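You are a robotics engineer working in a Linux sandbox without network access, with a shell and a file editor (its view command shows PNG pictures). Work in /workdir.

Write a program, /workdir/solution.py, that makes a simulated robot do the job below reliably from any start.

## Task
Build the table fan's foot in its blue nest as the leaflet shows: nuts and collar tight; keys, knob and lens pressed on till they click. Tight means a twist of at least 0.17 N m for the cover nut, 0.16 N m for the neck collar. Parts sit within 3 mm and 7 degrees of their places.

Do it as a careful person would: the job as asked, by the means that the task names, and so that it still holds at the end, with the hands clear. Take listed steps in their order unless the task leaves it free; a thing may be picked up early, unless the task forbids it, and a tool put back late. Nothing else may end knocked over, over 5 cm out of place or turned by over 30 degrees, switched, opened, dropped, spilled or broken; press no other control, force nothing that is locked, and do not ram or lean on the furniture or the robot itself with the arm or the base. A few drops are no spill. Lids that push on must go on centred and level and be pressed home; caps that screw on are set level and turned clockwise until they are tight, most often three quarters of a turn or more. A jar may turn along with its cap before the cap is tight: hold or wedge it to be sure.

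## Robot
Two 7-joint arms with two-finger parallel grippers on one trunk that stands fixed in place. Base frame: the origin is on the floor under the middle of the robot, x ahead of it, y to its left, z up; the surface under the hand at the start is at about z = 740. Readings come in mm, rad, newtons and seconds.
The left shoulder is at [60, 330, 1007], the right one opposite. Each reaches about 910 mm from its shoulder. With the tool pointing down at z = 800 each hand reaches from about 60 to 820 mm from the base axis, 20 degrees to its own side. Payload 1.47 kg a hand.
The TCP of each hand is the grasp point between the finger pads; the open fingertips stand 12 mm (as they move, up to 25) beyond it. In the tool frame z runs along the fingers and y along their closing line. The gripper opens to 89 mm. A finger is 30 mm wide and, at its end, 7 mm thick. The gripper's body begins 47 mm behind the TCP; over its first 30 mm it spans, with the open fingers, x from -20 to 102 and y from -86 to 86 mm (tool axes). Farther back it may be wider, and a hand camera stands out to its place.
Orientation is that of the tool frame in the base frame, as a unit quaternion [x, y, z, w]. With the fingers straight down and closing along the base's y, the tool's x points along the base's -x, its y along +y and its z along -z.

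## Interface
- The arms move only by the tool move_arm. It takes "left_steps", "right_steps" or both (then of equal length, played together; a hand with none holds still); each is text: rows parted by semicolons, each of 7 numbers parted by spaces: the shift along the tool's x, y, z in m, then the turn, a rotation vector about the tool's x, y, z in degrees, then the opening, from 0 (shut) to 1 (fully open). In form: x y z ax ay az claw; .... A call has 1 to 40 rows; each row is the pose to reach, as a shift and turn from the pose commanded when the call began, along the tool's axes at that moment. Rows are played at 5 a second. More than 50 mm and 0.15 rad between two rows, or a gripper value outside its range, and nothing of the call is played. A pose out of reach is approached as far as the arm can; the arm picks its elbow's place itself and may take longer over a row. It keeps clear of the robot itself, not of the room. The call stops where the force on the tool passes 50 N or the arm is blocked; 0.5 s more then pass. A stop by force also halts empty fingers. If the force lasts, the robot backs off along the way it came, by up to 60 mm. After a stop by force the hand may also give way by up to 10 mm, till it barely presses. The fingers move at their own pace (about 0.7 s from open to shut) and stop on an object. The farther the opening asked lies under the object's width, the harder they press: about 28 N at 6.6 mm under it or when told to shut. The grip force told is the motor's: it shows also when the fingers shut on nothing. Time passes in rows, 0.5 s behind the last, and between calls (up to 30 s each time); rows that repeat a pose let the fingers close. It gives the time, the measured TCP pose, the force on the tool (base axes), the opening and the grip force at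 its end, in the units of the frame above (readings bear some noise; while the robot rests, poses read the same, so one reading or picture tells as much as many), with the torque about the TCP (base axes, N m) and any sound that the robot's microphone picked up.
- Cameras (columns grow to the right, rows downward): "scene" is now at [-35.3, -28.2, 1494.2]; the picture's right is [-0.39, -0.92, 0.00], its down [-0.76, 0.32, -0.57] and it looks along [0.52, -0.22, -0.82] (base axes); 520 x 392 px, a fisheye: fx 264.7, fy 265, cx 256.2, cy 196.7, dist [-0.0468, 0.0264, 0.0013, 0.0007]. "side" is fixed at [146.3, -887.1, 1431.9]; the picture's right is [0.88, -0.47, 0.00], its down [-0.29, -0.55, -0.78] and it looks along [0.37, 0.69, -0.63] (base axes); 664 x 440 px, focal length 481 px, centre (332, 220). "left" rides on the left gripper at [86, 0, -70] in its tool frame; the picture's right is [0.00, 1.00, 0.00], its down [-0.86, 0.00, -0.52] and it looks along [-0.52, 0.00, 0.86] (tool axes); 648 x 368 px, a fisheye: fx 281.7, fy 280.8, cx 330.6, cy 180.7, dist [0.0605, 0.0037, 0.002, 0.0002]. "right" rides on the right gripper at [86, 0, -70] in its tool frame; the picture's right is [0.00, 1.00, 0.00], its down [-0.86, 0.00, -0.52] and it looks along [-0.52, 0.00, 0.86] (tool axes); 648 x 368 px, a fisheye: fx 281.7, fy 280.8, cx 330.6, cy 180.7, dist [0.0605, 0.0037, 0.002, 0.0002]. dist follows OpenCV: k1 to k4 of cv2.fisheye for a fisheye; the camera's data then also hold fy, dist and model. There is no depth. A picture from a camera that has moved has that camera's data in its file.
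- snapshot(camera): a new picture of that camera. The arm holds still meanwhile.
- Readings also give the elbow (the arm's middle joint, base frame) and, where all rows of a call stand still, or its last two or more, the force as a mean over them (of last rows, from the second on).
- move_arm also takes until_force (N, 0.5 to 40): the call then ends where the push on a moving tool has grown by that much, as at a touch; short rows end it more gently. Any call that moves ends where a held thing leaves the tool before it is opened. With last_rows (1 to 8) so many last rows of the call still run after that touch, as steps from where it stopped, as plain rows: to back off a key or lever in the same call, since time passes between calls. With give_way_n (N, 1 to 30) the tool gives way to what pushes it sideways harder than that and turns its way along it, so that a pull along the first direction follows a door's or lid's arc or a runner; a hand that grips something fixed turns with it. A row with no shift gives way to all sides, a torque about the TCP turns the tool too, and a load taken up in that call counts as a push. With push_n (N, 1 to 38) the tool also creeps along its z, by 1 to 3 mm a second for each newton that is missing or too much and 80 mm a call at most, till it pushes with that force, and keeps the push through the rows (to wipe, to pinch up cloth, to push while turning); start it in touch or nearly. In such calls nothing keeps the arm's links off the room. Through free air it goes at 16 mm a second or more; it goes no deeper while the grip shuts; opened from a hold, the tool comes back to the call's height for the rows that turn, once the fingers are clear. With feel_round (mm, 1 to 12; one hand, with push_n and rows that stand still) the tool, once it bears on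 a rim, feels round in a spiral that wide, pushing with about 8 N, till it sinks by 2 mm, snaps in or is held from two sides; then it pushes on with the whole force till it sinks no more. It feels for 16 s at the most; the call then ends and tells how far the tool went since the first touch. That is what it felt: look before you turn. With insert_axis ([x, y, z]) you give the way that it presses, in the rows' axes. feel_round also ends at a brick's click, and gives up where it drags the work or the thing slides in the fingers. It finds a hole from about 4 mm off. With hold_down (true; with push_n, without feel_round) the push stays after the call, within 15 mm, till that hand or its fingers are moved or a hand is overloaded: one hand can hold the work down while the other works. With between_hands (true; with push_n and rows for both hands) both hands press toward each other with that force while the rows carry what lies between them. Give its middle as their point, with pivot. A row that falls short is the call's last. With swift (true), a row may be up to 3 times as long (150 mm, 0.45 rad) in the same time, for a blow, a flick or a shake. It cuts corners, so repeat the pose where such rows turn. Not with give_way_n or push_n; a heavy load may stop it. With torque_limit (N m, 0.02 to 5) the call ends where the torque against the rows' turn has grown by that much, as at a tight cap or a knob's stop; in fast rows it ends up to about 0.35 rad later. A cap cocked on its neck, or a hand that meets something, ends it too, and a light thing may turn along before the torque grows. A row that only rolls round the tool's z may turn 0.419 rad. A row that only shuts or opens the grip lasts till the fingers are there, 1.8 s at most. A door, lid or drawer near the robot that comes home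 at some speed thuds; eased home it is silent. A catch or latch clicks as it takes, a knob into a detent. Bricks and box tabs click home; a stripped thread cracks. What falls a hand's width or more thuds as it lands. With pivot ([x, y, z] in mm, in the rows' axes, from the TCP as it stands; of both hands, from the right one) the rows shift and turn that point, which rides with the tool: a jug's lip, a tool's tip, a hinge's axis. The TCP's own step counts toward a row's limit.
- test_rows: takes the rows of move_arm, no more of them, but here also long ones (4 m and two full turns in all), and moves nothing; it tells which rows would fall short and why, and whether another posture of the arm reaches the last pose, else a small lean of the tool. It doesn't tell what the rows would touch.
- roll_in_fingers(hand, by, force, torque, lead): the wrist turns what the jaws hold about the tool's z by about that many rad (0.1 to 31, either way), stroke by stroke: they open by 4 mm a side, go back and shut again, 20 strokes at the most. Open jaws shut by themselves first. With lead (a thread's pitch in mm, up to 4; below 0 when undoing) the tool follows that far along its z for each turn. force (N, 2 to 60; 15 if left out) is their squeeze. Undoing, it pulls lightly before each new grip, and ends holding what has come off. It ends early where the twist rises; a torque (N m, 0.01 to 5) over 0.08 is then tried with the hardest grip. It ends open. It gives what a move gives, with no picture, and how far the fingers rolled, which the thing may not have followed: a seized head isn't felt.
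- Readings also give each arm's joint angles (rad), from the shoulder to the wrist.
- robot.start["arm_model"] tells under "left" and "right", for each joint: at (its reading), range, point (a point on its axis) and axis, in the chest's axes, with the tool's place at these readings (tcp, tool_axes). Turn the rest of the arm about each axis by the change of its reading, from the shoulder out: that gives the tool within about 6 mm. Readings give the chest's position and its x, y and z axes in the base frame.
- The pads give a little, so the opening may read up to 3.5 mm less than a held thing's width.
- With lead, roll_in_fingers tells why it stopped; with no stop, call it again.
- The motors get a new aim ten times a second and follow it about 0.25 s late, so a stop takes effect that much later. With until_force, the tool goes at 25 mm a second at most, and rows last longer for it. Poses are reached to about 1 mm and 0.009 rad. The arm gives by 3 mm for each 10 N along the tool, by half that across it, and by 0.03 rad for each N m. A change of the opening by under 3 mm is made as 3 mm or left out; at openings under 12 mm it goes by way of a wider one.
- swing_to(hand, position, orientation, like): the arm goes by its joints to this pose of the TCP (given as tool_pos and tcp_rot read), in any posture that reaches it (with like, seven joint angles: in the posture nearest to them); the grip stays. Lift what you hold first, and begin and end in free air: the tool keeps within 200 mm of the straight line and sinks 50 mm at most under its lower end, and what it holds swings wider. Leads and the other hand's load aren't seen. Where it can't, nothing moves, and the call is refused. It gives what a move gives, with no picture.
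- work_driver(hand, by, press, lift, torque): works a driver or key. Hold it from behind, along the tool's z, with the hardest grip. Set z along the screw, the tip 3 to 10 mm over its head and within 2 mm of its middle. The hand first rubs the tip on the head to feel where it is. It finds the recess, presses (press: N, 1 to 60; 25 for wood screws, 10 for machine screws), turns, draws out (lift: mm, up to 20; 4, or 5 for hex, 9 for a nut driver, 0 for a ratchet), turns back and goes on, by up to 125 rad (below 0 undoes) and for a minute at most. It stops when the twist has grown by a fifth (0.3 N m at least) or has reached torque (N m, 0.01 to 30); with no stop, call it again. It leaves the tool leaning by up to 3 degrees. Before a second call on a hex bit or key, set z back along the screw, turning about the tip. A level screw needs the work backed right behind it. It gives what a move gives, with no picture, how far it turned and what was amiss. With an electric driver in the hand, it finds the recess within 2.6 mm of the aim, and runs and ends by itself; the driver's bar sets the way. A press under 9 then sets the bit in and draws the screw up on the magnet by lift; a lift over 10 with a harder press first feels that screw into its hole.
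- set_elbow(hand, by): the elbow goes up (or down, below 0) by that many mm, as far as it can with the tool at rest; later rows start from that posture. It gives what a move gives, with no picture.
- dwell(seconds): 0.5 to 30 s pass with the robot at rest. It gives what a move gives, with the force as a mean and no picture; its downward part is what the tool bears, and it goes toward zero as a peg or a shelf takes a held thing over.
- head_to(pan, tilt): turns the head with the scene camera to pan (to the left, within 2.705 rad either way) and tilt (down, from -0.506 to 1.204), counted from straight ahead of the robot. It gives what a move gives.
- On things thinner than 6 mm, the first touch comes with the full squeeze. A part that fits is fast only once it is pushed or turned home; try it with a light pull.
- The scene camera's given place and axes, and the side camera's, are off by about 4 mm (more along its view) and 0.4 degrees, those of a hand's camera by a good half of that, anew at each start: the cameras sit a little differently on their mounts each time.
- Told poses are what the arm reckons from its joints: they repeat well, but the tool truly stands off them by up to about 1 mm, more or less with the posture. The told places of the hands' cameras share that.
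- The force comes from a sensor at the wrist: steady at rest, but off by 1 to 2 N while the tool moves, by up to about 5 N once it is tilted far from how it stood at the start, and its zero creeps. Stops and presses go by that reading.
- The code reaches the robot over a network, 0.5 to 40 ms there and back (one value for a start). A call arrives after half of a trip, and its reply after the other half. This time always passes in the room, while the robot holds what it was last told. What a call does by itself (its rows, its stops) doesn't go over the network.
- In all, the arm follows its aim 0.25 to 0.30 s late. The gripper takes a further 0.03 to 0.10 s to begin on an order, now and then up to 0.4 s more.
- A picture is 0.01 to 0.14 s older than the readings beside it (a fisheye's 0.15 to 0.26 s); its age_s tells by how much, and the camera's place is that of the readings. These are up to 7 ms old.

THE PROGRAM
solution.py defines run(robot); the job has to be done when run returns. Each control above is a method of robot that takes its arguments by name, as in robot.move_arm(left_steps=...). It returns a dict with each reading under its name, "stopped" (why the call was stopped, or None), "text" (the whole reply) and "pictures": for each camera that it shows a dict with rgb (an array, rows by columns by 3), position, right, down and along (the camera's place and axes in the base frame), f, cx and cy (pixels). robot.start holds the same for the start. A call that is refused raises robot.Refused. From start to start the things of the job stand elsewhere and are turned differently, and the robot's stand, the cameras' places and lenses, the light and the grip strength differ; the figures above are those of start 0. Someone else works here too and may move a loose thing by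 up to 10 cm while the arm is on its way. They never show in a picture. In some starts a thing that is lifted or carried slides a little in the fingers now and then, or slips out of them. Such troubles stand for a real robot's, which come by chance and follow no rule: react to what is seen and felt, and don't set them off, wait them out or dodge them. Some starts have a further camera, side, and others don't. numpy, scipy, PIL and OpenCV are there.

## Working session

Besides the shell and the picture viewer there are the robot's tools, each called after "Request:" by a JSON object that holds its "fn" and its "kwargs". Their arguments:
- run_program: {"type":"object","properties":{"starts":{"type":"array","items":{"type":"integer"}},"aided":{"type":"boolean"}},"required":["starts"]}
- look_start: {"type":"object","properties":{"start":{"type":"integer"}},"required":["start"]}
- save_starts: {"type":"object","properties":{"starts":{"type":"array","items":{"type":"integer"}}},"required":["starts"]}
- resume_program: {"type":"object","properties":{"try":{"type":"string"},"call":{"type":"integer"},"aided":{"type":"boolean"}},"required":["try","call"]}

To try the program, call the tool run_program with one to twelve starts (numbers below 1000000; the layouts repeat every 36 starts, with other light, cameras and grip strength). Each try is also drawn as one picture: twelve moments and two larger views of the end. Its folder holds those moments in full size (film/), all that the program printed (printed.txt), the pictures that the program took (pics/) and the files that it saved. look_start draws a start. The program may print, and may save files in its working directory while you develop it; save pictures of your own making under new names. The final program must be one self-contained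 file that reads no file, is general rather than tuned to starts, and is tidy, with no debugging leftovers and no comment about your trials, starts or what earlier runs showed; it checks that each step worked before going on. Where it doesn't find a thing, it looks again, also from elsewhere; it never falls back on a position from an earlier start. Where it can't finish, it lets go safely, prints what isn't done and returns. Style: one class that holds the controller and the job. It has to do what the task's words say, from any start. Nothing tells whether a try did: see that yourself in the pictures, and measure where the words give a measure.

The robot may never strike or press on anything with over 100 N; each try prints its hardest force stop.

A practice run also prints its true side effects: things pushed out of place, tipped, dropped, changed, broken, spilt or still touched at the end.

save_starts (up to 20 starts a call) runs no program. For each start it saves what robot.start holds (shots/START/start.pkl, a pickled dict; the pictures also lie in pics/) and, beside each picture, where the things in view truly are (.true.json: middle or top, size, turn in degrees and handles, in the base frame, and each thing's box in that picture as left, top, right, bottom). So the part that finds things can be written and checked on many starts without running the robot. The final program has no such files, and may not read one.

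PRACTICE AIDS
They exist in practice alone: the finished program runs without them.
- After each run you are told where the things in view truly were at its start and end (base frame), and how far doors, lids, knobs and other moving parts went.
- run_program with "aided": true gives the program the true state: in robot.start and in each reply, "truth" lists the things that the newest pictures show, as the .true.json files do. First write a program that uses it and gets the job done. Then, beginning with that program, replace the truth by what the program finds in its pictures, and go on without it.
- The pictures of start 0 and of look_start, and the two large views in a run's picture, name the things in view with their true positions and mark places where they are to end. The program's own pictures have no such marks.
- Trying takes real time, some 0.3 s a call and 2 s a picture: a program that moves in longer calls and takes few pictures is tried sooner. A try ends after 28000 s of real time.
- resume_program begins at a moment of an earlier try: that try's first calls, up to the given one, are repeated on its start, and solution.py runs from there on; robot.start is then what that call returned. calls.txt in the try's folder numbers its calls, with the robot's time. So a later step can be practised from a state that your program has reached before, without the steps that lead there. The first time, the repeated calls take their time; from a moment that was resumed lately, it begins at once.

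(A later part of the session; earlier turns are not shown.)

```bash
cd /workdir && ls && wc -l src/*.py && cat mk.sh && cat src/e_job.py
```

```text
base.py
ed.py
fitlib.py
geo.py
lib.py
m1.py
m2.py
m3.py
m4.py
m5.py
m6.py
mk.sh
nn.sh
pairs.py
pics
runs
shots
solution.py
src
start0
stats.py
t1.py
t2.py
t3.py
t4.py
t5.py
t6.py
t7.py
t8.py
t9.py
tmp
tools.py
v1.py
v2.py
v3.py
  179 src/a_geometry.py
  200 src/b_models.py
  126 src/c_vision.py
  295 src/d_finding.py
  620 src/e_job.py
   49 src/z_debug.py
 1469 total
#!/bin/bash
# mk.sh [final] [extra file]: builds lib.py and solution.py from src/
cd /workdir; cat src/[a-e]_*.py > lib.py
if [ "$1" = final ]; then cp lib.py solution.py; else cat lib.py src/z_debug.py $1 > solution.py; fi
python3 -c "import ast;ast.parse(open('solution.py').read())"


# --------------------------------------------------------------------------------------- the job

class Trouble(Exception):
    """Something went wrong that another attempt may mend."""


class Impasse(Exception):
    """The job cannot be finished."""


class FanFootBuilder:
    """Controls the two arms and does the job."""

    def __init__(self, robot):
        self.robot = robot
        self.state = robot.start
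        self.opening = {hand: FULL_OPENING for hand in HANDS}
        self.mount = {hand: np.eye(4) for hand in HANDS}
        self.nests = {}         # the nest's pose as each arm reckons it
        self.leaflet = None
        self.loose = []         # sightings of the parts on the bench
        self.built = []         # the fitted parts, with their poses in the nest
        self.hand = None        # the hand at work; the other one is parked
        self.load = None        # what it holds
        self.clicked = False    # whether the load was heard to snap home

    # ---- moving

    @property
    def tool(self):
        pose = np.eye(4)
        pose[:3, :3] = Rotation.from_quat(self.state[f'{self.hand}_tcp_rot']).as_matrix()
        pose[:3, 3] = self.state[f'{self.hand}_tool_pos']
        return pose

    @property
    def width(self):
        return self.state[f'{self.hand}_grip_width']

    @property
    def force(self):
        """The force on the tool, in its own axes."""
        return self.tool[:3, :3].T @ self.state[f'{self.hand}_contact_force']

    @property
    def nest(self):
        return self.nests[self.hand]

    def play(self, moves, **options):
        """Plays rows of shifts and turns in the tool's axes; tells why they were stopped."""
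        claw = np.clip(self.opening[self.hand] / FULL_OPENING, 0, 1)
        rows = [[*np.divide(move[:3], 1000), *move[3:], claw] for move in moves]
        text = ';'.join(' '.join(f'{number:.5f}' for number in row) for row in rows)
        self.state = self.robot.move_arm(**{f'{self.hand}_steps': text}, **options)
        self.clicked |= 'snap' in self.state['text']
        if self.load and self.width < self.load.way.width - 5:
            name = self.load.kind.name
            self.note('  lost at', untwist(self.tool @ self.load.pose))
            self.leave_load()
            raise Trouble(f'the {name} slipped out')
        return self.state['stopped']

    def stay(self, rows, **options):
        return self.play([np.zeros(6)] * rows, **options)

    def turn_to(self, goal):
        """The turn about the vertical that leads to the pose, the way round that the wrist allows."""
        hand, start = self.hand, self.tool
        turn = wrap(yaw_of(goal) - yaw_of(start))
        if abs(swing_of(hand, goal)) > MOST_SWING + 5:
            return turn
        wrist = np.degrees(self.state[f'{hand}_joint angles'][6]) * np.sign(SHOULDER[hand][1])
        rough = azimuth(hand, goal[:3, 3]) + swing_of(hand, goal) - azimuth(hand, start[:3, 3]) - wrist
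        return rough + wrap(turn - rough)

    def move(self, goal, pace=40.0, rest=0, **options):
        """Goes straight to a pose, by so many mm a row, and rests there for so many rows."""
        while True:
            start, turn = self.tool, self.turn_to(goal)
            tilt = untwist(inverse(frame(yaw=turn) @ start) @ goal)[3:]
            shift = goal[:3, 3] - start[:3, 3]
            count = int(max(np.linalg.norm(shift) / pace, (abs(turn) + np.linalg.norm(tilt)) / 8)) + 1
            moves = []
            for share in np.arange(1, count + 1) / count:
                pose = frame(yaw=share * turn) @ start @ twist([0, 0, 0, *share * tilt])
                pose[:3, 3] = start[:3, 3] + share * shift
                moves.append(untwist(inverse(start) @ pose))
            if count + rest <= 40:
                return self.play(moves + moves[-1:] * rest, **options)
            if self.play(moves[:min(40, count // 2)], **options):
                return self.state['stopped']

    def settle(self, goal, point=(0, 0, 0), within=0.25):
        """Trims the pose till that point of the tool stands over its place in the goal."""
        for _ in range(4):
            off = untwist(inverse(goal) @ self.tool)
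            if (np.linalg.norm((carry(self.tool, point) - carry(goal, point))[:2]) < within
                    and abs(off[2]) < 0.7 and np.linalg.norm(off[3:]) < 0.35):
                return
            self.move(goal, rest=2)

    def push(self, force):
        """Pushes straight down with that force, giving way to the sides."""
        self.stay(5, push_n=force, give_way_n=2)

    def ease(self, idle):
        """Takes the strain off the tool; idle is what the sensor reads in free air."""
        for _ in range(4):
            if np.linalg.norm(self.force - idle) > 2.5:
                self.play([[*((self.force - idle) * GIVE), 0, 0, 0]] * 3)

    def touch(self, goal, pace):
        """Goes down toward the pose till the lightest touch; gives the tool's height there."""
        for _ in range(4):
            before = self.tool[2, 3]
            if not self.move(goal, pace=pace, until_force=2) or before - self.tool[2, 3] < 0.4:
                break
        return self.tool[2, 3]

    @property
    def ceiling(self):
        """The height above which the way is free."""
        tallest = max([TUBE.height + 6] + [item.pose[2, 3] + item.kind.height for item in self.built])
        return self.nest[2, 3] + tallest + 14

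    def safe_height(self, tool):
        """The tool's height at which the fingers and their load pass over everything."""
        return self.ceiling + (tool[2, 3] - (tool @ self.load.pose)[2, 3] if self.load else 26)

    def rise(self):
        tool = self.tool
        if tool[2, 3] < self.safe_height(tool) - 3:
            self.move(frame(z=6) @ tool, pace=3)
            self.move(at_height(self.tool, self.safe_height(tool)), pace=25)

    def travel(self, goal, rest=0):
        """Goes over everything to the pose, or to above it, turning only away from the leaflet."""
        self.rise()
        goal = at_height(goal, max(goal[2, 3], self.safe_height(goal)))
        for end in (self.tool, goal):
            excess = carry(inverse(self.leaflet), end[:3, 3])[0] + 115
            if excess > 3 and end[2, 3] < self.leaflet[2, 3] + 300:
                self.go(frame(*-excess * self.leaflet[:2, 0]) @ end)
        self.go(goal, rest=rest)

    def go(self, goal, **options):
        """A move through free air."""
        if self.move(goal, **options):
            raise Trouble(f'the arm was stopped: {self.state["stopped"]}')

    def park(self):
        """Takes the hand aside and sets the elbow straight up."""
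        position = [380, 1.6 * SHOULDER[self.hand][1], 1020]
        outward = azimuth(self.hand, position)
        goal = tool_frame(position, outward)
        if self.leaflet is not None:
            self.travel(goal)
        self.state = self.robot.swing_to(
            hand=self.hand, position=position, like=[-abs(np.radians(outward)), 0, 0, 2, 0, 1, 0],
            orientation=Rotation.from_matrix(goal[:3, :3]).as_quat().tolist())

    def use(self, hand):
        """Sets this hand to work."""
        if self.hand and (hand != self.hand or abs(self.state[f'{hand}_joint angles'][2]) > 0.7):
            self.park()
        self.hand = hand

    # ---- looking

    def picture(self):
        picture = self.robot.snapshot(camera=self.hand)['pictures'][self.hand]
        view = remounted(make_view(picture, self.tool, self.width), self.mount[self.hand])
        view.mask = unhidden(view)
        return view

    def picture_from(self, eye, heading, lean=0.0):
        tool = tool_frame((0, 0, 0), heading, lean)
        tool[:3, 3] = eye - carry(tool, CAMERA)
        self.go(tool, rest=3)
        return self.picture()

    def calibrate(self, nest):
        """Finds the nest as this arm reckons it, and how the camera sits on its mount."""
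        outward = azimuth(self.hand, nest[:3, 3])
        views = []
        for swing, out, back in ((-100, -10, 70), (0, -70, 70), (0, 40, 70), (100, -10, 70), (140, -70, 50)):
            eye = carry(frame(*nest[:3, 3], outward) @ frame(out, 0, 200, swing), [back, 0, 0])
            views.append(self.picture_from(eye, outward + swing))
        mount = dict(mount_slack=(2, 2, 2, 0.3, 0.3, 0.3), gap=3)
        first = fit(views, NEST, nest, (10, 10, 2, 0, 0, 5), (16, 12, 8, 5), **mount)
        seat = carry(first.pose, [*LAMP_AT, LAMP_SEAT_TOP + tip_depth(0)])
        touch = tool_frame(seat, outward + 90)
        self.opening[self.hand] = 0
        self.go(frame(z=70) @ touch)
        self.go(frame(z=7) @ touch, rest=1)
        self.move(frame(z=-8) @ touch, pace=1, until_force=3)
        nest = frame(z=self.tool[2, 3] - seat[2]) @ first.pose
        self.go(frame(z=70) @ touch)
        views = [remounted(view, first.mount) for view in views]
        second = fit(views, BASE, nest, (10, 10, 0, 0, 0, 5), (6, 4, 3, 2), **mount)
        self.mount[self.hand], self.nests[self.hand] = first.mount @ second.mount, second.pose
        self.note('calibrated', untwist(second.pose), second.match, untwist(self.mount[self.hand]))

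    def sweep(self):
        """Pictures of this hand's half of the bench."""
        side = np.sign(SHOULDER[self.hand][1])
        self.opening[self.hand] = FULL_OPENING
        stations = ((-30, 10), (50, 22), (80, 36))
        return [self.picture_from(self.nest[:3, 3] + [ahead, side * aside, 310], 0, lean)
                for aside, row in ((140, stations), (390, stations[::-1])) for ahead, lean in row]

    def fixed_things(self):
        return [(NEST, self.nest), (OFF_BENCH, self.nest), (LEAFLET, self.leaflet),
                (BENCH_SOCKET, self.nest @ frame(*BENCH_SOCKET_AT, yaw=90))]

    def nest_things(self, nest):
        return [(BASE, nest)] + [(item.kind.shape, nest @ item.pose) for item in self.built]

    def room(self, but=None):
        """What the planning needs to know of the bench."""
        loose = [(item.kind.shape, item.pose) for item in self.loose if item is not but]
        return Record(things=self.fixed_things() + self.nest_things(self.nest) + loose,
                      nest=self.nest, ceiling=self.ceiling)

    def take_stock(self, views):
        wanted = [step.kind for step in STEPS[len(self.built):]]
        self.loose = find_parts(views, wanted, self.nest, self.fixed_things())[0]

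    def survey(self):
        """Looks over the whole bench anew."""
        views = []
        for hand in sorted(HANDS, key=lambda hand: hand != self.hand):
            self.use(hand)
            self.travel(at_height(self.tool, self.nest[2, 3] + 200))
            views += self.sweep()
        self.take_stock(views)

    def pose_of(self, part):
        return next((item.pose for item in self.built if item.kind is part), None)

    def locate_nest(self, views, others=(), by=None):
        """The nest's pose in these views, which takes out the arm's error in this posture.

        It is told by the cover once that is on, else by the fitted part given, else by the base.
        """
        by = by if self.pose_of(COVER) is None else COVER
        shape, offset = (BASE, np.eye(4)) if by is None else (by.shape, self.pose_of(by))
        others = [*others, *self.nest_things(self.nest)]
        result = fit(views, shape, self.nest @ offset, (1.5, 1.5, 1, 0.15, 0.15, 0.5), (6, 4, 2.5),
                     [thing for thing in others if thing[0] is not shape], gap=2.5)
        self.note('  nest', result.move, result.match, result.points)
        return result.pose @ inverse(offset)

    def in_nest(self, pose):
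        return side_distance(NEST[0], carry(inverse(self.nest), pose[:3, 3])) < 0

    def spot_again(self, item, view):
        """Finds a part anew from close by; it may have been moved."""
        searches = ([(12, item.pose[2, 3], [], 1)] if self.in_nest(item.pose) else
                    [(half, self.nest[2, 3], self.fixed_things(), count) for half, count in ((12, 1), (130, 4))])
        for half, *more in searches:
            for seen in candidates([view], item.kind, item.pose[:2, 3], (half, half), *more):
                self.note('  seen', untwist(inverse(item.pose) @ seen.pose), seen.match, seen.score)
                if seen.score > LEAST_SCORE and not any(
                        overlap(seen, other) for other in self.loose if other is not item):
                    item.pose = seen.pose
                    return
        self.loose = [other for other in self.loose if other is not item]
        raise Trouble(f'the {item.kind.name} is not where it was')

    # ---- taking and setting down

    def plan(self, step):
        """Chooses the part, hand and grip for a step, or a way to fetch the part nearer first."""
        part = step.kind
        if not any(item.kind is part for item in self.loose):
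            self.survey()
        items = [item for item in self.loose if item.kind is part]
        seat = self.nest @ self.seat_of(step)
        turning = part is SWITCH and items and self.in_nest(items[0].pose)
        for planner in (turning_plans if turning else direct_plans, fetch_plans):
            plans = [(item, plan) for item, room in zip(items, map(self.room, items))
                     for plan in planner(part, item.pose, stances_in_nest(part, seat, room), room)]
            if plans:
                return max(plans, key=lambda entry: entry[1].merit + 0.5 * (entry[1].hand == self.hand))
        self.loose = [item for item in self.loose if item.kind is not part]
        raise Trouble(f'no {part.name} was found within reach')

    def take(self, item, plan):
        """Grips the part and measures how it sits in the hand. False if it stood elsewhere."""
        part, hold = item.kind, hold_of(item.kind, plan.way, plan.lean)
        self.opening[self.hand] = plan.pick.opening
        self.rise()
        looks = [plan.pick.tool @ frame(back) for back in (-50, -25, 0)]
        looks = [at_height(look, self.safe_height(look)) for look in looks]
        self.travel(next((look for look in looks if reaches(self.hand, look)), looks[-1]), rest=3)
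        views = [self.picture()]
        before = item.pose
        self.spot_again(item, views[0])
        turn = wrap(yaw_of(item.pose) - yaw_of(plan.pick.pose), part.period) if part.period else 0
        if apart(item.pose, before) > 4 or abs(turn) > 6:
            return False
        pose = frame(*item.pose[:3, 3], yaw_of(plan.pick.pose) + turn)
        above = part.height - plan.way.tips + 10
        self.go(at_height(pose @ hold, self.tool[2, 3]))
        if (self.move(frame(z=above) @ pose @ hold, pace=5, until_force=5)
                or self.move(pose @ hold, pace=3, rest=3, until_force=4)):
            self.loose = []
            raise Trouble(f'the fingers met something on the way to the {part.name}')
        views.append(self.picture())
        last = fit(views[1:], part.shape, pose, level_slack(part, 2), (6, 4, 2.5))
        both = fit(views, part.shape, pose, level_slack(part, 1.5, 1), (5, 3, 2.5))
        self.note('  astride', last.move, last.match, both.move, both.match)
        if last.match < 0.12 or np.hypot(*last.move[:2]) > 3:
            raise Trouble(f'the {part.name} is not between the fingers')
        pose = both.pose
        self.settle(pose @ hold, within=0.6)
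        self.opening[self.hand] = 0
        self.stay(5)
        if not -4.5 < self.width - plan.way.width < 2:
            self.release(plan.pick.opening)
            raise Trouble(f'the {part.name} was not gripped well')
        self.loose = [other for other in self.loose if other is not item]
        view = self.picture()
        square = self.tool @ inverse(hold)
        centred = frame(*pose[:3, 3], yaw_of(square) if part.period else yaw_of(pose))
        gripped = fit([view], part.shape, centred, level_slack(part, 1), (4, 2.5))
        self.load = Record(kind=part, way=plan.way, hold=hold, pose=inverse(self.tool) @ gripped.pose,
                           view=view, plan=plan)
        self.note('  gripped', self.width, gripped.move, gripped.match, untwist(hold @ self.load.pose))
        return True

    def release(self, opening):
        self.load = None
        self.opening[self.hand] = opening
        self.stay(3)

    def goal_for(self, pose):
        """The tool's pose that brings the load to this one, with the lean at which it was taken."""
        goal = frame(yaw=yaw_of(pose @ inverse(self.load.pose)) - yaw_of(self.load.hold)) @ self.load.hold
        goal[:3, 3] += pose[:3, 3] - (goal @ self.load.pose)[:3, 3]
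        return goal

    def leave_load(self):
        """Notes that the load now stands loose under the hand."""
        pose = self.tool @ self.load.pose
        self.loose.append(Record(kind=self.load.kind, pose=frame(*pose[:2, 3], self.nest[2, 3], yaw_of(pose))))
        self.load = None

    def set_down(self, stance):
        """Sets the load on the bench and lets go."""
        goal = self.goal_for(stance.pose)
        self.travel(goal)
        if not self.move(frame(z=14) @ goal, pace=5, until_force=4):
            self.move(frame(z=-6) @ goal, pace=1.2, until_force=3)
        self.note('  set down', untwist(self.tool @ self.load.pose))
        self.leave_load()
        self.release(stance.opening)
        self.rise()

    def put_back(self):
        """Sets the load down where it was taken, or else on clear bench."""
        part, plan = self.load.kind, self.load.plan
        stance, room = plan.pick, self.room()
        if self.in_nest(stance.pose):
            stance = stance_to_set_down(self.hand, part, stance.pose, plan.way, 0,
                                        [(self.hand, plan.way, plan.place)], room) or stance
        self.set_down(stance)

    # ---- fitting

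    def seat_of(self, step):
        """The step's place in the nest, following the part that carries it."""
        if step.on is None:
            return step.seat
        planned = next(other.seat for other in STEPS if other.kind is step.on)
        return self.pose_of(step.on) @ inverse(planned) @ step.seat

    def rise_over(self, goal):
        """How much higher the tool stands than the goal."""
        return self.tool[2, 3] - goal[2, 3]

    def probe(self, goal):
        """Rests the load lightly on spots round the goal, where it now bears on a rim, till it
        sinks in; tells whether it did."""
        rim = self.tool[2, 3]
        for spot in PROBING_SPOTS:
            self.go(at_height(self.tool, rim + 2.5), pace=2)
            self.settle(at_height(goal, rim + 2.5) @ frame(*spot), self.load.pose[:3, 3])
            self.move(at_height(self.tool, rim - 4), pace=1, until_force=2)
            self.note('  tried', np.array(spot), untwist(inverse(goal) @ self.tool), self.force)
            if self.tool[2, 3] < rim - 2:
                return True
        return False

    def lower(self, step, goal, idle):
        """Lowers the load till it has found its way in."""
        def caught(word):
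            self.note('  ' + word, untwist(inverse(goal) @ self.tool), self.force - idle)
            return self.clicked or self.rise_over(goal) < step.caught - step.seat[2, 3]

        for _ in range(7):
            self.move(at_height(self.tool, goal[2, 3] - 4), pace=1.2, until_force=3)
            if caught('lowered'):
                return
            rim = self.tool[2, 3]
            self.push(step.nudge)
            self.push(step.nudge)
            self.ease(idle)
            if caught('pushed'):
                return
            if self.tool[2, 3] > rim - 2 and not self.probe(goal):
                break
        raise Trouble(f'the {step.kind.name} did not go in')

    def press(self, most, idle):
        """Presses ever harder, up to that force, till the click is heard."""
        for force in np.linspace(8, most, most // 5):
            if not self.clicked:
                self.push(force)
                self.note('  press', force, self.tool[2, 3], self.force - idle, self.clicked)
        self.ease(idle)

    def click(self, step, pose, opening, idle):
        """Presses the part home: in the grip, and if that won't do, with the shut fingertips."""
        self.press(24, idle)
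        self.release(opening)
        top = tool_frame(carry(pose, [0, 0, step.kind.height + tip_depth(0)]), yaw_of(self.tool))
        for _ in range(2):
            if not self.clicked:
                self.go(frame(z=14) @ top, pace=4)
                self.release(0)
                self.settle(frame(z=6) @ top)
                self.move(frame(z=-3) @ top, pace=1, until_force=4)
                self.press(38, idle)

    def roll(self, by, **options):
        """Rolls the load between the fingers; gives how far, in rad."""
        self.state = self.robot.roll_in_fingers(hand=self.hand, by=by, force=20, **options)
        self.note('  rolled', self.tool[2, 3], self.state['text'])
        return float(re.search(r'fingers rolled: (\S+)', self.state['text'])[1])

    def screw(self, step):
        """Turns the part down its thread till a second try finds it tight; takes it off again if it
        binds early or never comes tight."""
        rolled, stops = 0.0, 0
        for _ in range(7):
            turn = self.roll(25, torque=1.6 * step.torque, lead=step.pitch)
            rolled += turn
            stops = 1 + stops * (turn < 0.6) if 'twist' in self.state['text'] else 0
            if stops == 2:
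                break
        if stops == 2 and rolled > 4 * np.pi:
            return
        for _ in range(int(rolled / 20) + 1):
            self.roll(-min(rolled + 2, 20), lead=-step.pitch)
        self.stay(5)
        raise Trouble(f'the {step.kind.name} did not screw down')

    def bring_over(self, step, stance, nest):
        """Holds the load just over its place. Gives that place, and the tool's pose for it."""
        part, load = step.kind, self.load
        seat = self.seat_of(step)
        seat = seat @ frame(yaw=wrap(yaw_of(stance.pose) - yaw_of(nest @ seat)))
        over = frame(z=step.entry - step.seat[2, 3] + 8)
        self.travel(self.goal_for(nest @ seat))
        for _ in range(3):
            if self.move(over @ self.goal_for(nest @ seat), pace=5, until_force=4):
                self.go(frame(z=8) @ self.tool, pace=4)
            self.stay(3)
            view = self.picture()
            slide = slide_between(load.view, view, part, load.view.tool @ load.pose)
            self.note('  slide', slide, self.width)
            if abs(slide) < 1:
                break
            if part is not COVER:
                raise Trouble(f'the {part.name} has slid in the fingers')
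            result = fit([view], part.shape, frame(z=-slide) @ self.tool @ load.pose,
                         (2, 2, 3, 1.5, 1.5, 2), (12, 9, 6, 4, 2.5))
            self.note('  refit', result.move, result.match)
            load.view, load.pose = view, inverse(self.tool) @ result.pose
            load.hold = inverse(load.pose)
        held = [(part.shape, self.tool @ load.pose)]
        if part is not COVER:
            nest = self.locate_nest([view], held, step.on)
        if step.on is SWITCH and step is not KEY_TRIAL:
            switch = nest @ self.pose_of(SWITCH)
            stems = fit([view], stems_and_keys(sum(key is item.kind for key in KEYS for item in self.built)),
                        switch, (1, 1, 0, 0, 0, 0.3), (4, 3, 2),
                        held + [(COVER.shape, nest @ self.pose_of(COVER))], gap=1)
            self.note('  stems', stems.move, stems.match)
            nest = stems.pose @ inverse(switch) @ nest
        goal = self.goal_for(nest @ seat)
        self.settle(frame(z=-5) @ over @ goal, load.pose[:3, 3])
        return nest @ seat, goal

    def try_key(self, step, plan, nest):
        """Rests the key on a stem, too lightly for it to click, and lifts it off again. Gives how
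        far it slid down."""
        goal = frame(z=step.entry - step.seat[2, 3]) @ self.bring_over(step, plan.place, nest)[1]
        self.go(frame(z=3) @ goal @ frame(y=5), pace=3)
        top = self.touch(frame(z=-3) @ goal @ frame(y=5), 0.6)
        sinking = self.probe(goal) and top - self.touch(at_height(self.tool, top - 10), 0.3)
        self.note('  sinking', sinking, self.force, self.clicked)
        self.move(at_height(self.tool, top + 3), pace=2)
        if sinking < 4.5:
            raise Trouble('the key did not go onto the stem')
        return sinking

    def assemble(self, step, plan, nest):
        """Lowers the load into its place, makes it fast and checks that it is."""
        part = step.kind
        seat, goal = self.bring_over(step, plan.place, nest)
        idle, self.clicked = self.force, False
        self.lower(step, goal, idle)
        self.ease(idle)
        if step.torque:
            self.screw(step)
        if step.clicks:
            self.click(step, seat, plan.place.opening, idle)
        else:
            self.release(plan.place.opening)
        self.rise()
        self.opening[self.hand] = FULL_OPENING
        self.go(at_height(goal, self.tool[2, 3]), rest=3)
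        pose = self.inspect(step, nest)
        if step.clicks and not self.clicked or pose is None:
            self.loose.append(Record(kind=part, pose=seat))
            raise Trouble(f'the {part.name} does not sit in its place')
        self.built.append(Record(kind=part, pose=pose))

    def inspect(self, step, nest):
        """The part's pose in the nest as the camera sees it, or None if it is not in its place."""
        part, seat = step.kind, self.seat_of(step)
        if step.clicks or step.torque:
            return seat
        views = [self.picture()]
        self.go(self.tool @ frame(-70), rest=3)
        views.append(self.picture())
        if part is not COVER:
            nest = self.locate_nest(views, [(part.shape, nest @ seat)])
        result = fit(views, part.shape, nest @ seat, level_slack(part, 1.5, 0.3), (6, 4, 2.5),
                     self.nest_things(nest))
        self.note('  inspected', result.move, result.match, result.points)
        if result.match > 0.15 and np.hypot(*result.move[:2]) < 3 and abs(result.move[5]) < 7:
            return at_height(inverse(nest) @ result.pose, seat[2, 3])
        return None

    def carry_out(self, step, action):
        """Takes the step's part and does the action with it, trying anew after any trouble."""
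        for _ in range(12):
            try:
                if self.load:
                    self.put_back()
                item, plan = self.plan(step)
                self.note(step.kind.name, plan.hand, vars(plan.way), plan.lean, plan.fits, untwist(item.pose), plan.merit)
                self.use(plan.hand)
                nest = self.nest
                if step.kind is COVER and plan.fits:
                    self.opening[self.hand] = FULL_OPENING
                    self.travel(plan.place.tool, rest=3)
                    nest = self.locate_nest([self.picture()])
                if self.take(item, plan):
                    if plan.fits:
                        return action(step, plan, nest)
                    self.set_down(plan.place)
            except (Trouble, self.robot.Refused) as trouble:
                print(f'Trying again: {trouble}')
                self.note('TROUBLE', trouble)
                self.picture()
        raise Impasse(f'the {step.kind.name} could not be fitted')

    def set_switch_right(self, step):
        """Turns the fitted switch round till its stems suit the keys."""
        enough = FREE_SINKING
        for _ in range(6):
            sinking = self.carry_out(KEY_TRIAL, self.try_key)
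            if sinking > enough:
                return
            enough = min(FREE_SINKING, sinking + 0.7)
            self.loose.append(Record(kind=SWITCH, pose=self.nest @ self.built.pop().pose))
            self.carry_out(step, self.assemble)
        raise Impasse('the keys do not suit the switch either way round')

    def note(self, *words):
        pass

    def prepare(self):
        for hand in HANDS:
            self.hand = hand
            self.park()
        self.robot.head_to(pan=0, tilt=0.95)
        self.robot.dwell(seconds=0.5)
        nest = find_nest(make_view(self.robot.snapshot(camera='scene')['pictures']['scene']), 740)
        views = []
        self.hand = None
        for hand in HANDS[::-1]:
            self.use(hand)
            self.calibrate(nest)
            views += self.sweep()
        self.leaflet = find_leaflet(views, self.nest)
        self.take_stock(views)

    def build(self):
        try:
            self.prepare()
            for step in STEPS:
                self.carry_out(step, self.assemble)
                if step.kind is SWITCH:
                    self.set_switch_right(step)
        except Impasse as impasse:
            print(impasse)
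            print('Not done:', ', '.join(step.kind.name for step in STEPS[len(self.built):]))
        self.park()


def run(robot):
    FanFootBuilder(robot).build()
```

```bash
cd /workdir && cat src/a_geometry.py src/b_models.py
```

```text
"""Builds the table fan's foot in its nest, in the order of the leaflet.

Lengths are in mm and angles in degrees; poses are 4 x 4 matrices. Things are modelled as sets of
upright prisms, found by their colours and measured by fitting their edges to the pictures of the
hand cameras, which are first calibrated on the nest.
"""
import re
from functools import lru_cache
from types import SimpleNamespace as Record

import cv2
import numpy as np
from scipy.spatial.transform import Rotation


# ---------------------------------------------------------------------------------------- frames

def twist(move):
    """The pose of a shift (three numbers) and a rotation vector (three more)."""
    pose = np.eye(4)
    pose[:3, 3] = move[:3]
    pose[:3, :3] = cv2.Rodrigues(np.radians(np.array(move[3:6], float)))[0]
    return pose


def untwist(pose):
    return np.r_[pose[:3, 3], Rotation.from_matrix(pose[:3, :3]).as_rotvec(degrees=True)]


def frame(x=0.0, y=0.0, z=0.0, yaw=0.0):
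    return twist([x, y, z, 0, 0, yaw])


def tool_frame(position, heading, lean=0.0):
    """Fingers down, the camera's side toward heading, the fingertips leant toward that side."""
    return frame(*position, heading) @ np.diag([1.0, -1, -1, 1]) @ twist([0, 0, 0, 0, lean, 0])


def at_height(pose, z):
    return frame(z=z - pose[2, 3]) @ pose


def carry(pose, points):
    return np.asarray(points, float) @ pose[:3, :3].T + pose[:3, 3]


def yaw_of(pose):
    return np.degrees(np.arctan2(pose[1, 0], pose[0, 0]))


def wrap(angle, period=360):
    return (angle + period / 2) % period - period / 2


def apart(a, b):
    """The level distance between two poses."""
    return np.hypot(*(a[:2, 3] - b[:2, 3]))


inverse = np.linalg.inv


# ---------------------------------------------------------------------------------------- shapes

LIGHTER, DARKER = (0.6, 0.6, 0.6), (-0.6, -0.6, -0.6)
REDDER, LESS_RED, BLUER, GREYER = (1, 0, 0), (-1, 0, 0), (0, -0.7, 1.2), (1.3, -0.3, -0.3)


def box(length, width, foot, top, at=(0, 0), corner=0, hole=False, edges='tfs', step=(0, 0, 0)):
    """An upright prism, or a hole of that form.

    edges names those that show in pictures: the top's, the foot's and the sides'. step is the way
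    in which the colour changes inward over them, where that is known.
    """
    return Record(half=np.array([length, width]) / 2, foot=foot, top=top, at=np.array(at, float),
                  corner=corner, hole=hole, edges=edges, step=step)


def disc(diameter, foot, top, **more):
    return box(diameter, diameter, foot, top, corner=diameter / 2, **more)


def bore(diameter, foot, top, step=DARKER, **more):
    return disc(diameter, foot, top, hole=True, edges='t', step=step, **more)


def side_distance(prism, points):
    """How far points lie outside the prism's outline; below zero within it."""
    d = np.abs(points[..., :2] - prism.at) - prism.half + prism.corner
    return (np.hypot(np.maximum(d[..., 0], 0), np.maximum(d[..., 1], 0))
            + np.minimum(np.maximum(d[..., 0], d[..., 1]), 0) - prism.corner)


def within(shape, points, skin=0.15):
    inside = np.zeros(points.shape[:-1], bool)
    z = points[..., 2]
    for prism in shape:
        grown = skin if prism.hole else -skin
        hit = (z > prism.foot - skin) & (z < prism.top + grown)
        hit[hit] = side_distance(prism, points[hit]) < grown
        inside = inside & ~hit if prism.hole else inside | hit
    return inside


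def outline(prism, gap):
    """Points round the prism and the outward normals there."""
    points, normals = [], []
    core = prism.half - prism.corner
    for k, sign in enumerate(([1, 1], [-1, 1], [-1, -1], [1, -1])):
        if prism.corner > 1.5:
            count = int(np.ceil(prism.corner * np.pi / 2 / gap))
            angle = (k + (np.arange(count) + 0.5) / count) * np.pi / 2
            normals.append(np.c_[np.cos(angle), np.sin(angle)])
            points.append(core * sign + prism.corner * normals[-1])
        reach = core[k % 2] - 0.75
        if reach > 0:
            normal = np.array([[0, 1], [-1, 0], [0, -1], [1, 0]][k])
            along = np.linspace(-reach, reach, int(2 * reach / gap) + 2)
            points.append(normal * prism.half + along[:, None] * np.abs(normal[::-1]))
            normals.append(np.tile(normal, (len(along), 1)))
    return np.vstack(points) + prism.at, np.vstack(normals)


def edges_of(shape, eye, gap):
    """Rows of a point on an edge, the edge's direction there and the colour step over it."""
    rows = []

    def add(xy, z, direction, step):
        count = max(np.size(z), len(np.atleast_2d(xy)))
        rows.append(np.hstack([np.broadcast_to(xy, (count, 2)), np.broadcast_to(z, count)[:, None],
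                               np.broadcast_to(direction, (count, 3)), np.tile(step, (count, 1))]))

    for prism in shape:
        xy, normal = outline(prism, gap)
        tangent = np.c_[-normal[:, 1], normal[:, 0], np.zeros(len(xy))]
        if 't' in prism.edges:
            add(xy, prism.top, tangent, prism.step)
        if 'f' in prism.edges:
            add(xy, prism.foot, -tangent, prism.step)
        if 's' in prism.edges:
            view = eye[:2] - prism.at
            if (prism.half == prism.corner).all():
                spread = np.arccos(min(1, prism.corner / np.hypot(*view)))
                angle = np.arctan2(view[1], view[0]) + np.array([spread, -spread])
                corners = prism.corner * np.c_[np.cos(angle), np.sin(angle)]
            else:
                corners = (prism.half - 0.3 * prism.corner) * [[1, 1], [-1, 1], [-1, -1], [1, -1]]
            for corner in corners:
                up = np.sign(corner[1] * view[0] - corner[0] * view[1])
                add(corner + prism.at, np.arange(prism.foot + 1.5, prism.top - 1, gap), (0, 0, up),
                    prism.step)
    return np.vstack(rows)


def in_sight(points, eye, things):
    """Which points none of the things, pairs of a shape and its pose, hides from the eye."""
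    way = eye - points
    way /= np.linalg.norm(way, axis=1)[:, None]
    depths = np.r_[np.geomspace(0.8, 12, 9), np.arange(16, 190, 4.5)]
    probes = points[:, None] + way[:, None] * depths[:, None]
    free = np.ones(len(points), bool)
    for shape, pose in things:
        free[free] = ~within(shape, carry(inverse(pose), probes[free])).any(1)
    return free



def clearance(points, things, enough=10.0):
    """The least distance from the points to the things, up to enough; below zero within one."""
    least = enough
    for shape, pose in things:
        low = points[points[:, 2] < pose[2, 3] + max(prism.top for prism in shape) + enough]
        local = carry(inverse(pose), low)
        for prism in shape:
            if len(local) and not prism.hole:
                aside, above = side_distance(prism, local), local[:, 2] - prism.top
                least = min(least, (np.hypot(np.maximum(aside, 0), np.maximum(above, 0))
                                    + np.minimum(np.maximum(aside, above), 0)).min())
    return least

# ------------------------------------------------------------------------------------- the robot

HANDS = ('left', 'right')
SHOULDER = {'left': np.array([60.0, 330, 1007]), 'right': np.array([60.0, -330, 1007])}
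CAMERA = np.array([86.0, 0, -70])   # in the tool frame
FULL_OPENING = 89.0
GIVE = np.array([0.15, 0.15, 0.3])  # mm for each newton on the tool, along its axes
MOST_SWING = 155                    # of the camera's side from straight outward: the wrist's range


def azimuth(hand, position):
    return np.degrees(np.arctan2(position[1] - SHOULDER[hand][1], position[0] - SHOULDER[hand][0]))


def swing_of(hand, tool):
    return wrap(yaw_of(tool) - azimuth(hand, tool[:3, 3]))


def spare_reach(hand, tool):
    """How much farther the arm could stretch in this pose."""
    wrist = tool[:3, 3] - 246.7 * tool[:3, 2] - SHOULDER[hand]
    along = wrist @ tool[:3, 2]
    return 649 - np.hypot(along, np.linalg.norm(wrist - along * tool[:3, 2]) - 76)


def reaches(hand, tool):
    return spare_reach(hand, tool) > 7 and abs(swing_of(hand, tool)) < MOST_SWING


def tip_depth(opening):
    """How far the fingertips stand beyond the TCP: their links swing on an arc."""
    return np.sqrt(55 ** 2 - (opening / 2 - 9) ** 2) - 29.8


def finger_shape(opening, margin=0.0):
    """The two fingers with their links, in the tool frame."""
    tip = tip_depth(opening)
    return [box(width + 2 * margin, thickness + 2 * margin, tip - upper, tip - lower + margin,
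                at=(0, side * (opening + thickness) / 2), edges='')
            for side in (1, -1)
            for width, thickness, lower, upper in ((30, 7, 0, 17), (32, 13, 16, 41),
                                                   (38, 22, 40, 53), (38, 36, 52, 76))]


@lru_cache(maxsize=None)
def hand_points(opening):
    """Points on the hand's underside in the tool frame: fingers, body and camera."""
    body = [box(122, 172, -77, -47, at=(41, 0)), box(170, 120, -160, -75, at=(35, 0))]
    points = []
    for prism, gap in [(p, 3) for p in finger_shape(opening)] + [(p, 15) for p in body]:
        x, y = (np.linspace(m - h, m + h, int(2 * h / gap) + 2) for m, h in zip(prism.at, prism.half))
        points += [[a, b, prism.top] for a in x for b in y]
        points += [[a, b, z] for a in x[[0, -1]] for b in y
                   for z in np.linspace(prism.foot, prism.top, 4)[:-1]]
    return np.array(points)


# ------------------------------------------------------------------------------------ the things
# The nest's frame lies on the bench under its middle: x to the right and y to the rear, as the
# leaflet draws it. A part's frame lies under the middle of its foot.

PLATE, DECK = 16.0, 54.0            # the tops of the base plate and of the fitted cover
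STUDS = ((-68, 36), (68, 36))
LAMP_AT, TIMER_AT, SWITCH_AT, NECK_AT = (8, -4), (62, -36), (-34, -42), (0, 38)
CAPACITOR_AT, TERMINAL_AT = (0, 38), (-52, -6)
LAMP_SEAT_TOP = 28.0
STEMS = (-33, -11, 11, 33)


def fence(length, width, at):
    return [box(length + 6.7, width + 6.7, PLATE, 24, at=at, edges='t', step=LIGHTER),
            box(length + 2.5, width + 2.5, PLATE, 24, at=at, hole=True, edges='t', step=DARKER)]


NEST = [box(246, 165, 0, 9, edges=''),
        box(224.8, 165, 0, 15, edges='t', step=(0, 0, 1.2)),
        box(199.8, 139.6, 0, 15.2, corner=10, edges='t', step=(0.8, 0, -1))]
BASE = (NEST + fence(38, 20, CAPACITOR_AT) + fence(36, 14, TERMINAL_AT) + fence(92, 24, SWITCH_AT)
        + fence(40, 40, TIMER_AT)
        + [disc(19.2, PLATE, LAMP_SEAT_TOP, at=LAMP_AT, edges='t', step=LIGHTER),
           bore(13, PLATE, LAMP_SEAT_TOP, at=LAMP_AT)]
        + [disc(6, PLATE, 63.5, at=at, edges='') for at in STUDS]
        + [disc(6.4, 9, 10, at=(x, y), edges='t', step=REDDER)
           for x in (-121, 121) for y in (-77, 77)])

BENCH_SOCKET = [box(32, 44, 0, 3), disc(21, 3, 14)]
BENCH_SOCKET_AT = (-370, 50)
OFF_BENCH = [box(2000, 400, 0, 2, at=(0, -398)), *[box(400, 2000, 0, 2, at=(x, 0)) for x in (-780, 780)]]
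LEAFLET = [box(200, 424, 0, z + 20, at=(100 + z * np.tan(np.radians(30)), 0), edges='')
           for z in range(0, 260, 20)]


def tint(brightness, redness, blueness):
    """The ranges of a colour's tones, as tones_of gives them."""
    return np.array([np.log(brightness), redness, blueness]).T


BLACK = tint((25, 170), (-0.2, 0.25), (-0.2, 0.12))
WHITE = tint((160, 400), (-0.15, 0.12), (-0.2, 0.12))
CHROME = tint((85, 400), (-0.3, 0.1), (-0.15, 0.12))
BRASS = tint((90, 400), (-0.05, 0.4), (-1.6, -0.12))
PAPER = tint((70, 400), (-0.2, 0.2), (-0.3, 0.15))
KEY_TINTS = {'red': tint((110, 300), (0.55, 1.6), (-0.4, 0.15)), 'white': WHITE,
             'yellow': tint((140, 400), (0, 0.3), (-1.6, -0.4)),
             'blue': tint((110, 300), (-0.9, -0.1), (0.25, 0.9))}


def grip(width, tips, heading=0, at=(0, 0), aside=0, fits=True):
    """A way to hold a part: the width there, the fingertips' height over its foot, the hand's
    heading and place in its frame, and how far the fingers stand aside. Some grips only serve to
    fetch the part, not to fit it."""
    return Record(width=width, tips=tips, heading=heading, at=at, aside=aside, fits=fits)


def kind(name, shape, face, colour, period, grips):
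    """A kind of part. It is found by the colour of its level face at that height; period is the
    turn after which it looks the same, zero for a round part."""
    return Record(name=name, shape=shape, face=face, colour=colour, period=period, grips=grips,
                  radius=np.linalg.norm(outline(shape[0], 2)[0], axis=1).max(),
                  height=max(prism.top for prism in shape))


WEIGHT = kind('weight', [disc(46, 0, 20, edges='t', step=GREYER), bore(7, 0, 20)],
              20, BLACK, 0, [grip(46, 4), grip(46, 10)])
CAPACITOR = kind('capacitor', [box(38, 20, 0, 26, edges='t', step=GREYER)]
                 + [box(3, 5, 26, 32, at=(x, 0), edges='') for x in (-12, 12)],
                 26, BLACK, 180, [grip(20, 11), grip(38, 11, 90)])
TERMINAL = kind('terminal block', [box(36, 14, 0, 18)],
                18, tint((70, 220), (-0.8, -0.05), (-0.7, -0.17)), 180,
                [grip(14, 10), grip(36, 10, 90)])
LAMP = kind('lamp', [disc(12, 0, 31, step=REDDER), disc(8, 31, 45, edges='ts', step=REDDER)],
            45, tint((130, 400), (0.05, 0.45), (-0.8, -0.2)), 0, [grip(12, 15)])
SWITCH = kind('switch', [box(92, 24, 0, 23.5, edges='t', step=GREYER)]
              + [box(side, side, foot, top, at=(x, 0), edges='')
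                 for x in STEMS for side, foot, top in ((8, 23.5, 39), (4, 39, 47.5))],
              23.5, tint((45, 170), (0.08, 0.7), (-0.6, -0.07)), 180,
              [grip(24, 11), grip(74, 26, 90, fits=False)])
TIMER = kind('timer', [box(40, 40, 0, 26, step=REDDER), disc(6, 44.5, 52, edges='s'),
                       disc(9, 26, 44.5, edges='s', step=(0, -0.5, -1))],
             26, tint((130, 300), (-0.1, 0.2), (-0.4, -0.12)), 90, [grip(40, 11)])
COVER = kind('cover', [box(200, 140, 0, 38, corner=10, edges='t', step=REDDER),
                       disc(34, 38, 60, at=NECK_AT, edges='t'), bore(26, 38, 60, at=NECK_AT),
                       disc(32, 38, 43, at=TIMER_AT, edges=''), bore(12, 0, 43, at=TIMER_AT),
                       bore(9.8, 0, 38, at=LAMP_AT), *[bore(6.5, 0, 38, at=at) for at in STUDS],
                       box(77.5, 11.8, 0, 38, at=SWITCH_AT, hole=True, edges='t', step=DARKER)],
             38, WHITE, 360, [grip(34, 41, heading, NECK_AT, fits=heading % 180 == 0)
                              for heading in range(0, 360, 30)])
NUT = kind('nut', [disc(23, 0, 12, edges='t', step=REDDER), bore(5.5, 0, 12, step=LESS_RED)],
           12, BRASS, 0, [grip(23, 3)])
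KEYS = [kind(f'{name} key', [box(18.7, 23.7, 0, 13.5, corner=1, edges='t',
                                 step=BLUER if name == 'blue' else REDDER)], 13.5, colour, 180,
             [*[grip(24, 3, aside=aside) for aside in (0, 4.5, -4.5)], grip(19, 3, 90, fits=False)])
        for name, colour in KEY_TINTS.items()]
RING = kind('trim ring', [disc(43, 0, 8, edges='t', step=REDDER), bore(33, 0, 8, step=LESS_RED)],
            8, CHROME, 0, [grip(43, 2)])
LENS = kind('lens', [disc(15, 0, 11, step=REDDER)],
            11, tint((120, 400), (0.33, 0.9), (-1.8, -0.45)), 0, [grip(15, 3)])
KNOB = kind('knob', [disc(28, 0, 14, edges=''), disc(26.5, 14, 15.5, edges='t', step=GREYER)],
            15.5, BLACK, 0, [grip(28, 5)])
TUBE = kind('tube', [disc(25, 0, 70, edges='t', step=REDDER), bore(19, 0, 70, step=LESS_RED)],
            70, CHROME, 0, [grip(25, 40)])
COLLAR = kind('collar', [disc(44, 0, 16, edges='t', step=GREYER), bore(26, 0, 16, step=LESS_RED)],
              16, BLACK, 0, [grip(45, 4)])


def stems_and_keys(count):
    """What shows of the switch through the cover, with so many keys on."""
    return ([box(side, side, foot, top, at=(x, 0), edges='t', step=LIGHTER)
             for x in STEMS for side, foot, top in ((8, 23.5, 39), (4.8, 39, 47.5))]
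            + [box(18.7, 23.7, 39.5, 53.9, at=(x, 0), corner=1, edges='t') for x in STEMS[:count]])


def step(part, at, z, entry, caught=None, on=None, nudge=8, clicks=False, torque=0.0, pitch=0.0):
    """Where a part goes in the nest; on is the part that carries it. Its foot may first touch at
    the entry height, and has found its way in once it is lower than caught. nudge is the push, in
    newtons, that it bears on its way there without tipping in the fingers."""
    return Record(kind=part, seat=frame(*at, z), entry=entry, caught=caught or z + 2, on=on,
                  nudge=nudge, clicks=clicks, torque=torque, pitch=pitch)


STEPS = [*[step(WEIGHT, at, PLATE, 63.5) for at in STUDS],
         step(CAPACITOR, CAPACITOR_AT, PLATE, 24), step(TERMINAL, TERMINAL_AT, PLATE, 24),
         step(LAMP, LAMP_AT, PLATE, LAMP_SEAT_TOP),
         step(SWITCH, SWITCH_AT, PLATE, 24), step(TIMER, TIMER_AT, PLATE, 24),
         step(COVER, (0, 0), PLATE, 45),
         *[step(NUT, at, DECK, 63.5, 61.5, torque=0.17, pitch=1.0) for at in STUDS],
         *[step(key, np.add(SWITCH_AT, (x, 0)), 55.5, 63.5, 60.5, SWITCH, clicks=True)
           for key, x in zip(KEYS, STEMS)],
         step(RING, TIMER_AT, DECK, 60, nudge=4), step(LENS, LAMP_AT, DECK, 62, 59, clicks=True),
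         step(KNOB, TIMER_AT, 60.5, 69, 66, TIMER, clicks=True),
         step(TUBE, NECK_AT, DECK, 76),
         step(COLLAR, NECK_AT, 67, 124, 73.3, nudge=4, torque=0.16, pitch=1.5)]

# The switch looks the same both ways round, but each stem has a catch only for its own key. The
# first key is tried on the stem at the other end: if it meets its catch there, the switch is turned.
KEY_TRIAL = step(KEYS[0], np.add(SWITCH_AT, (STEMS[-1], 0)), 55, 63.5, on=SWITCH)
FREE_SINKING = 7.6                  # a key sinks farther than this on a stem that is not its own
PROBING_SPOTS = sorted(((0.8 * x, 0.8 * y) for x in range(-3, 4) for y in range(-3, 4) if x * x + y * y < 11),
                       key=lambda spot: np.hypot(spot[0], 1.3 * spot[1]))
```

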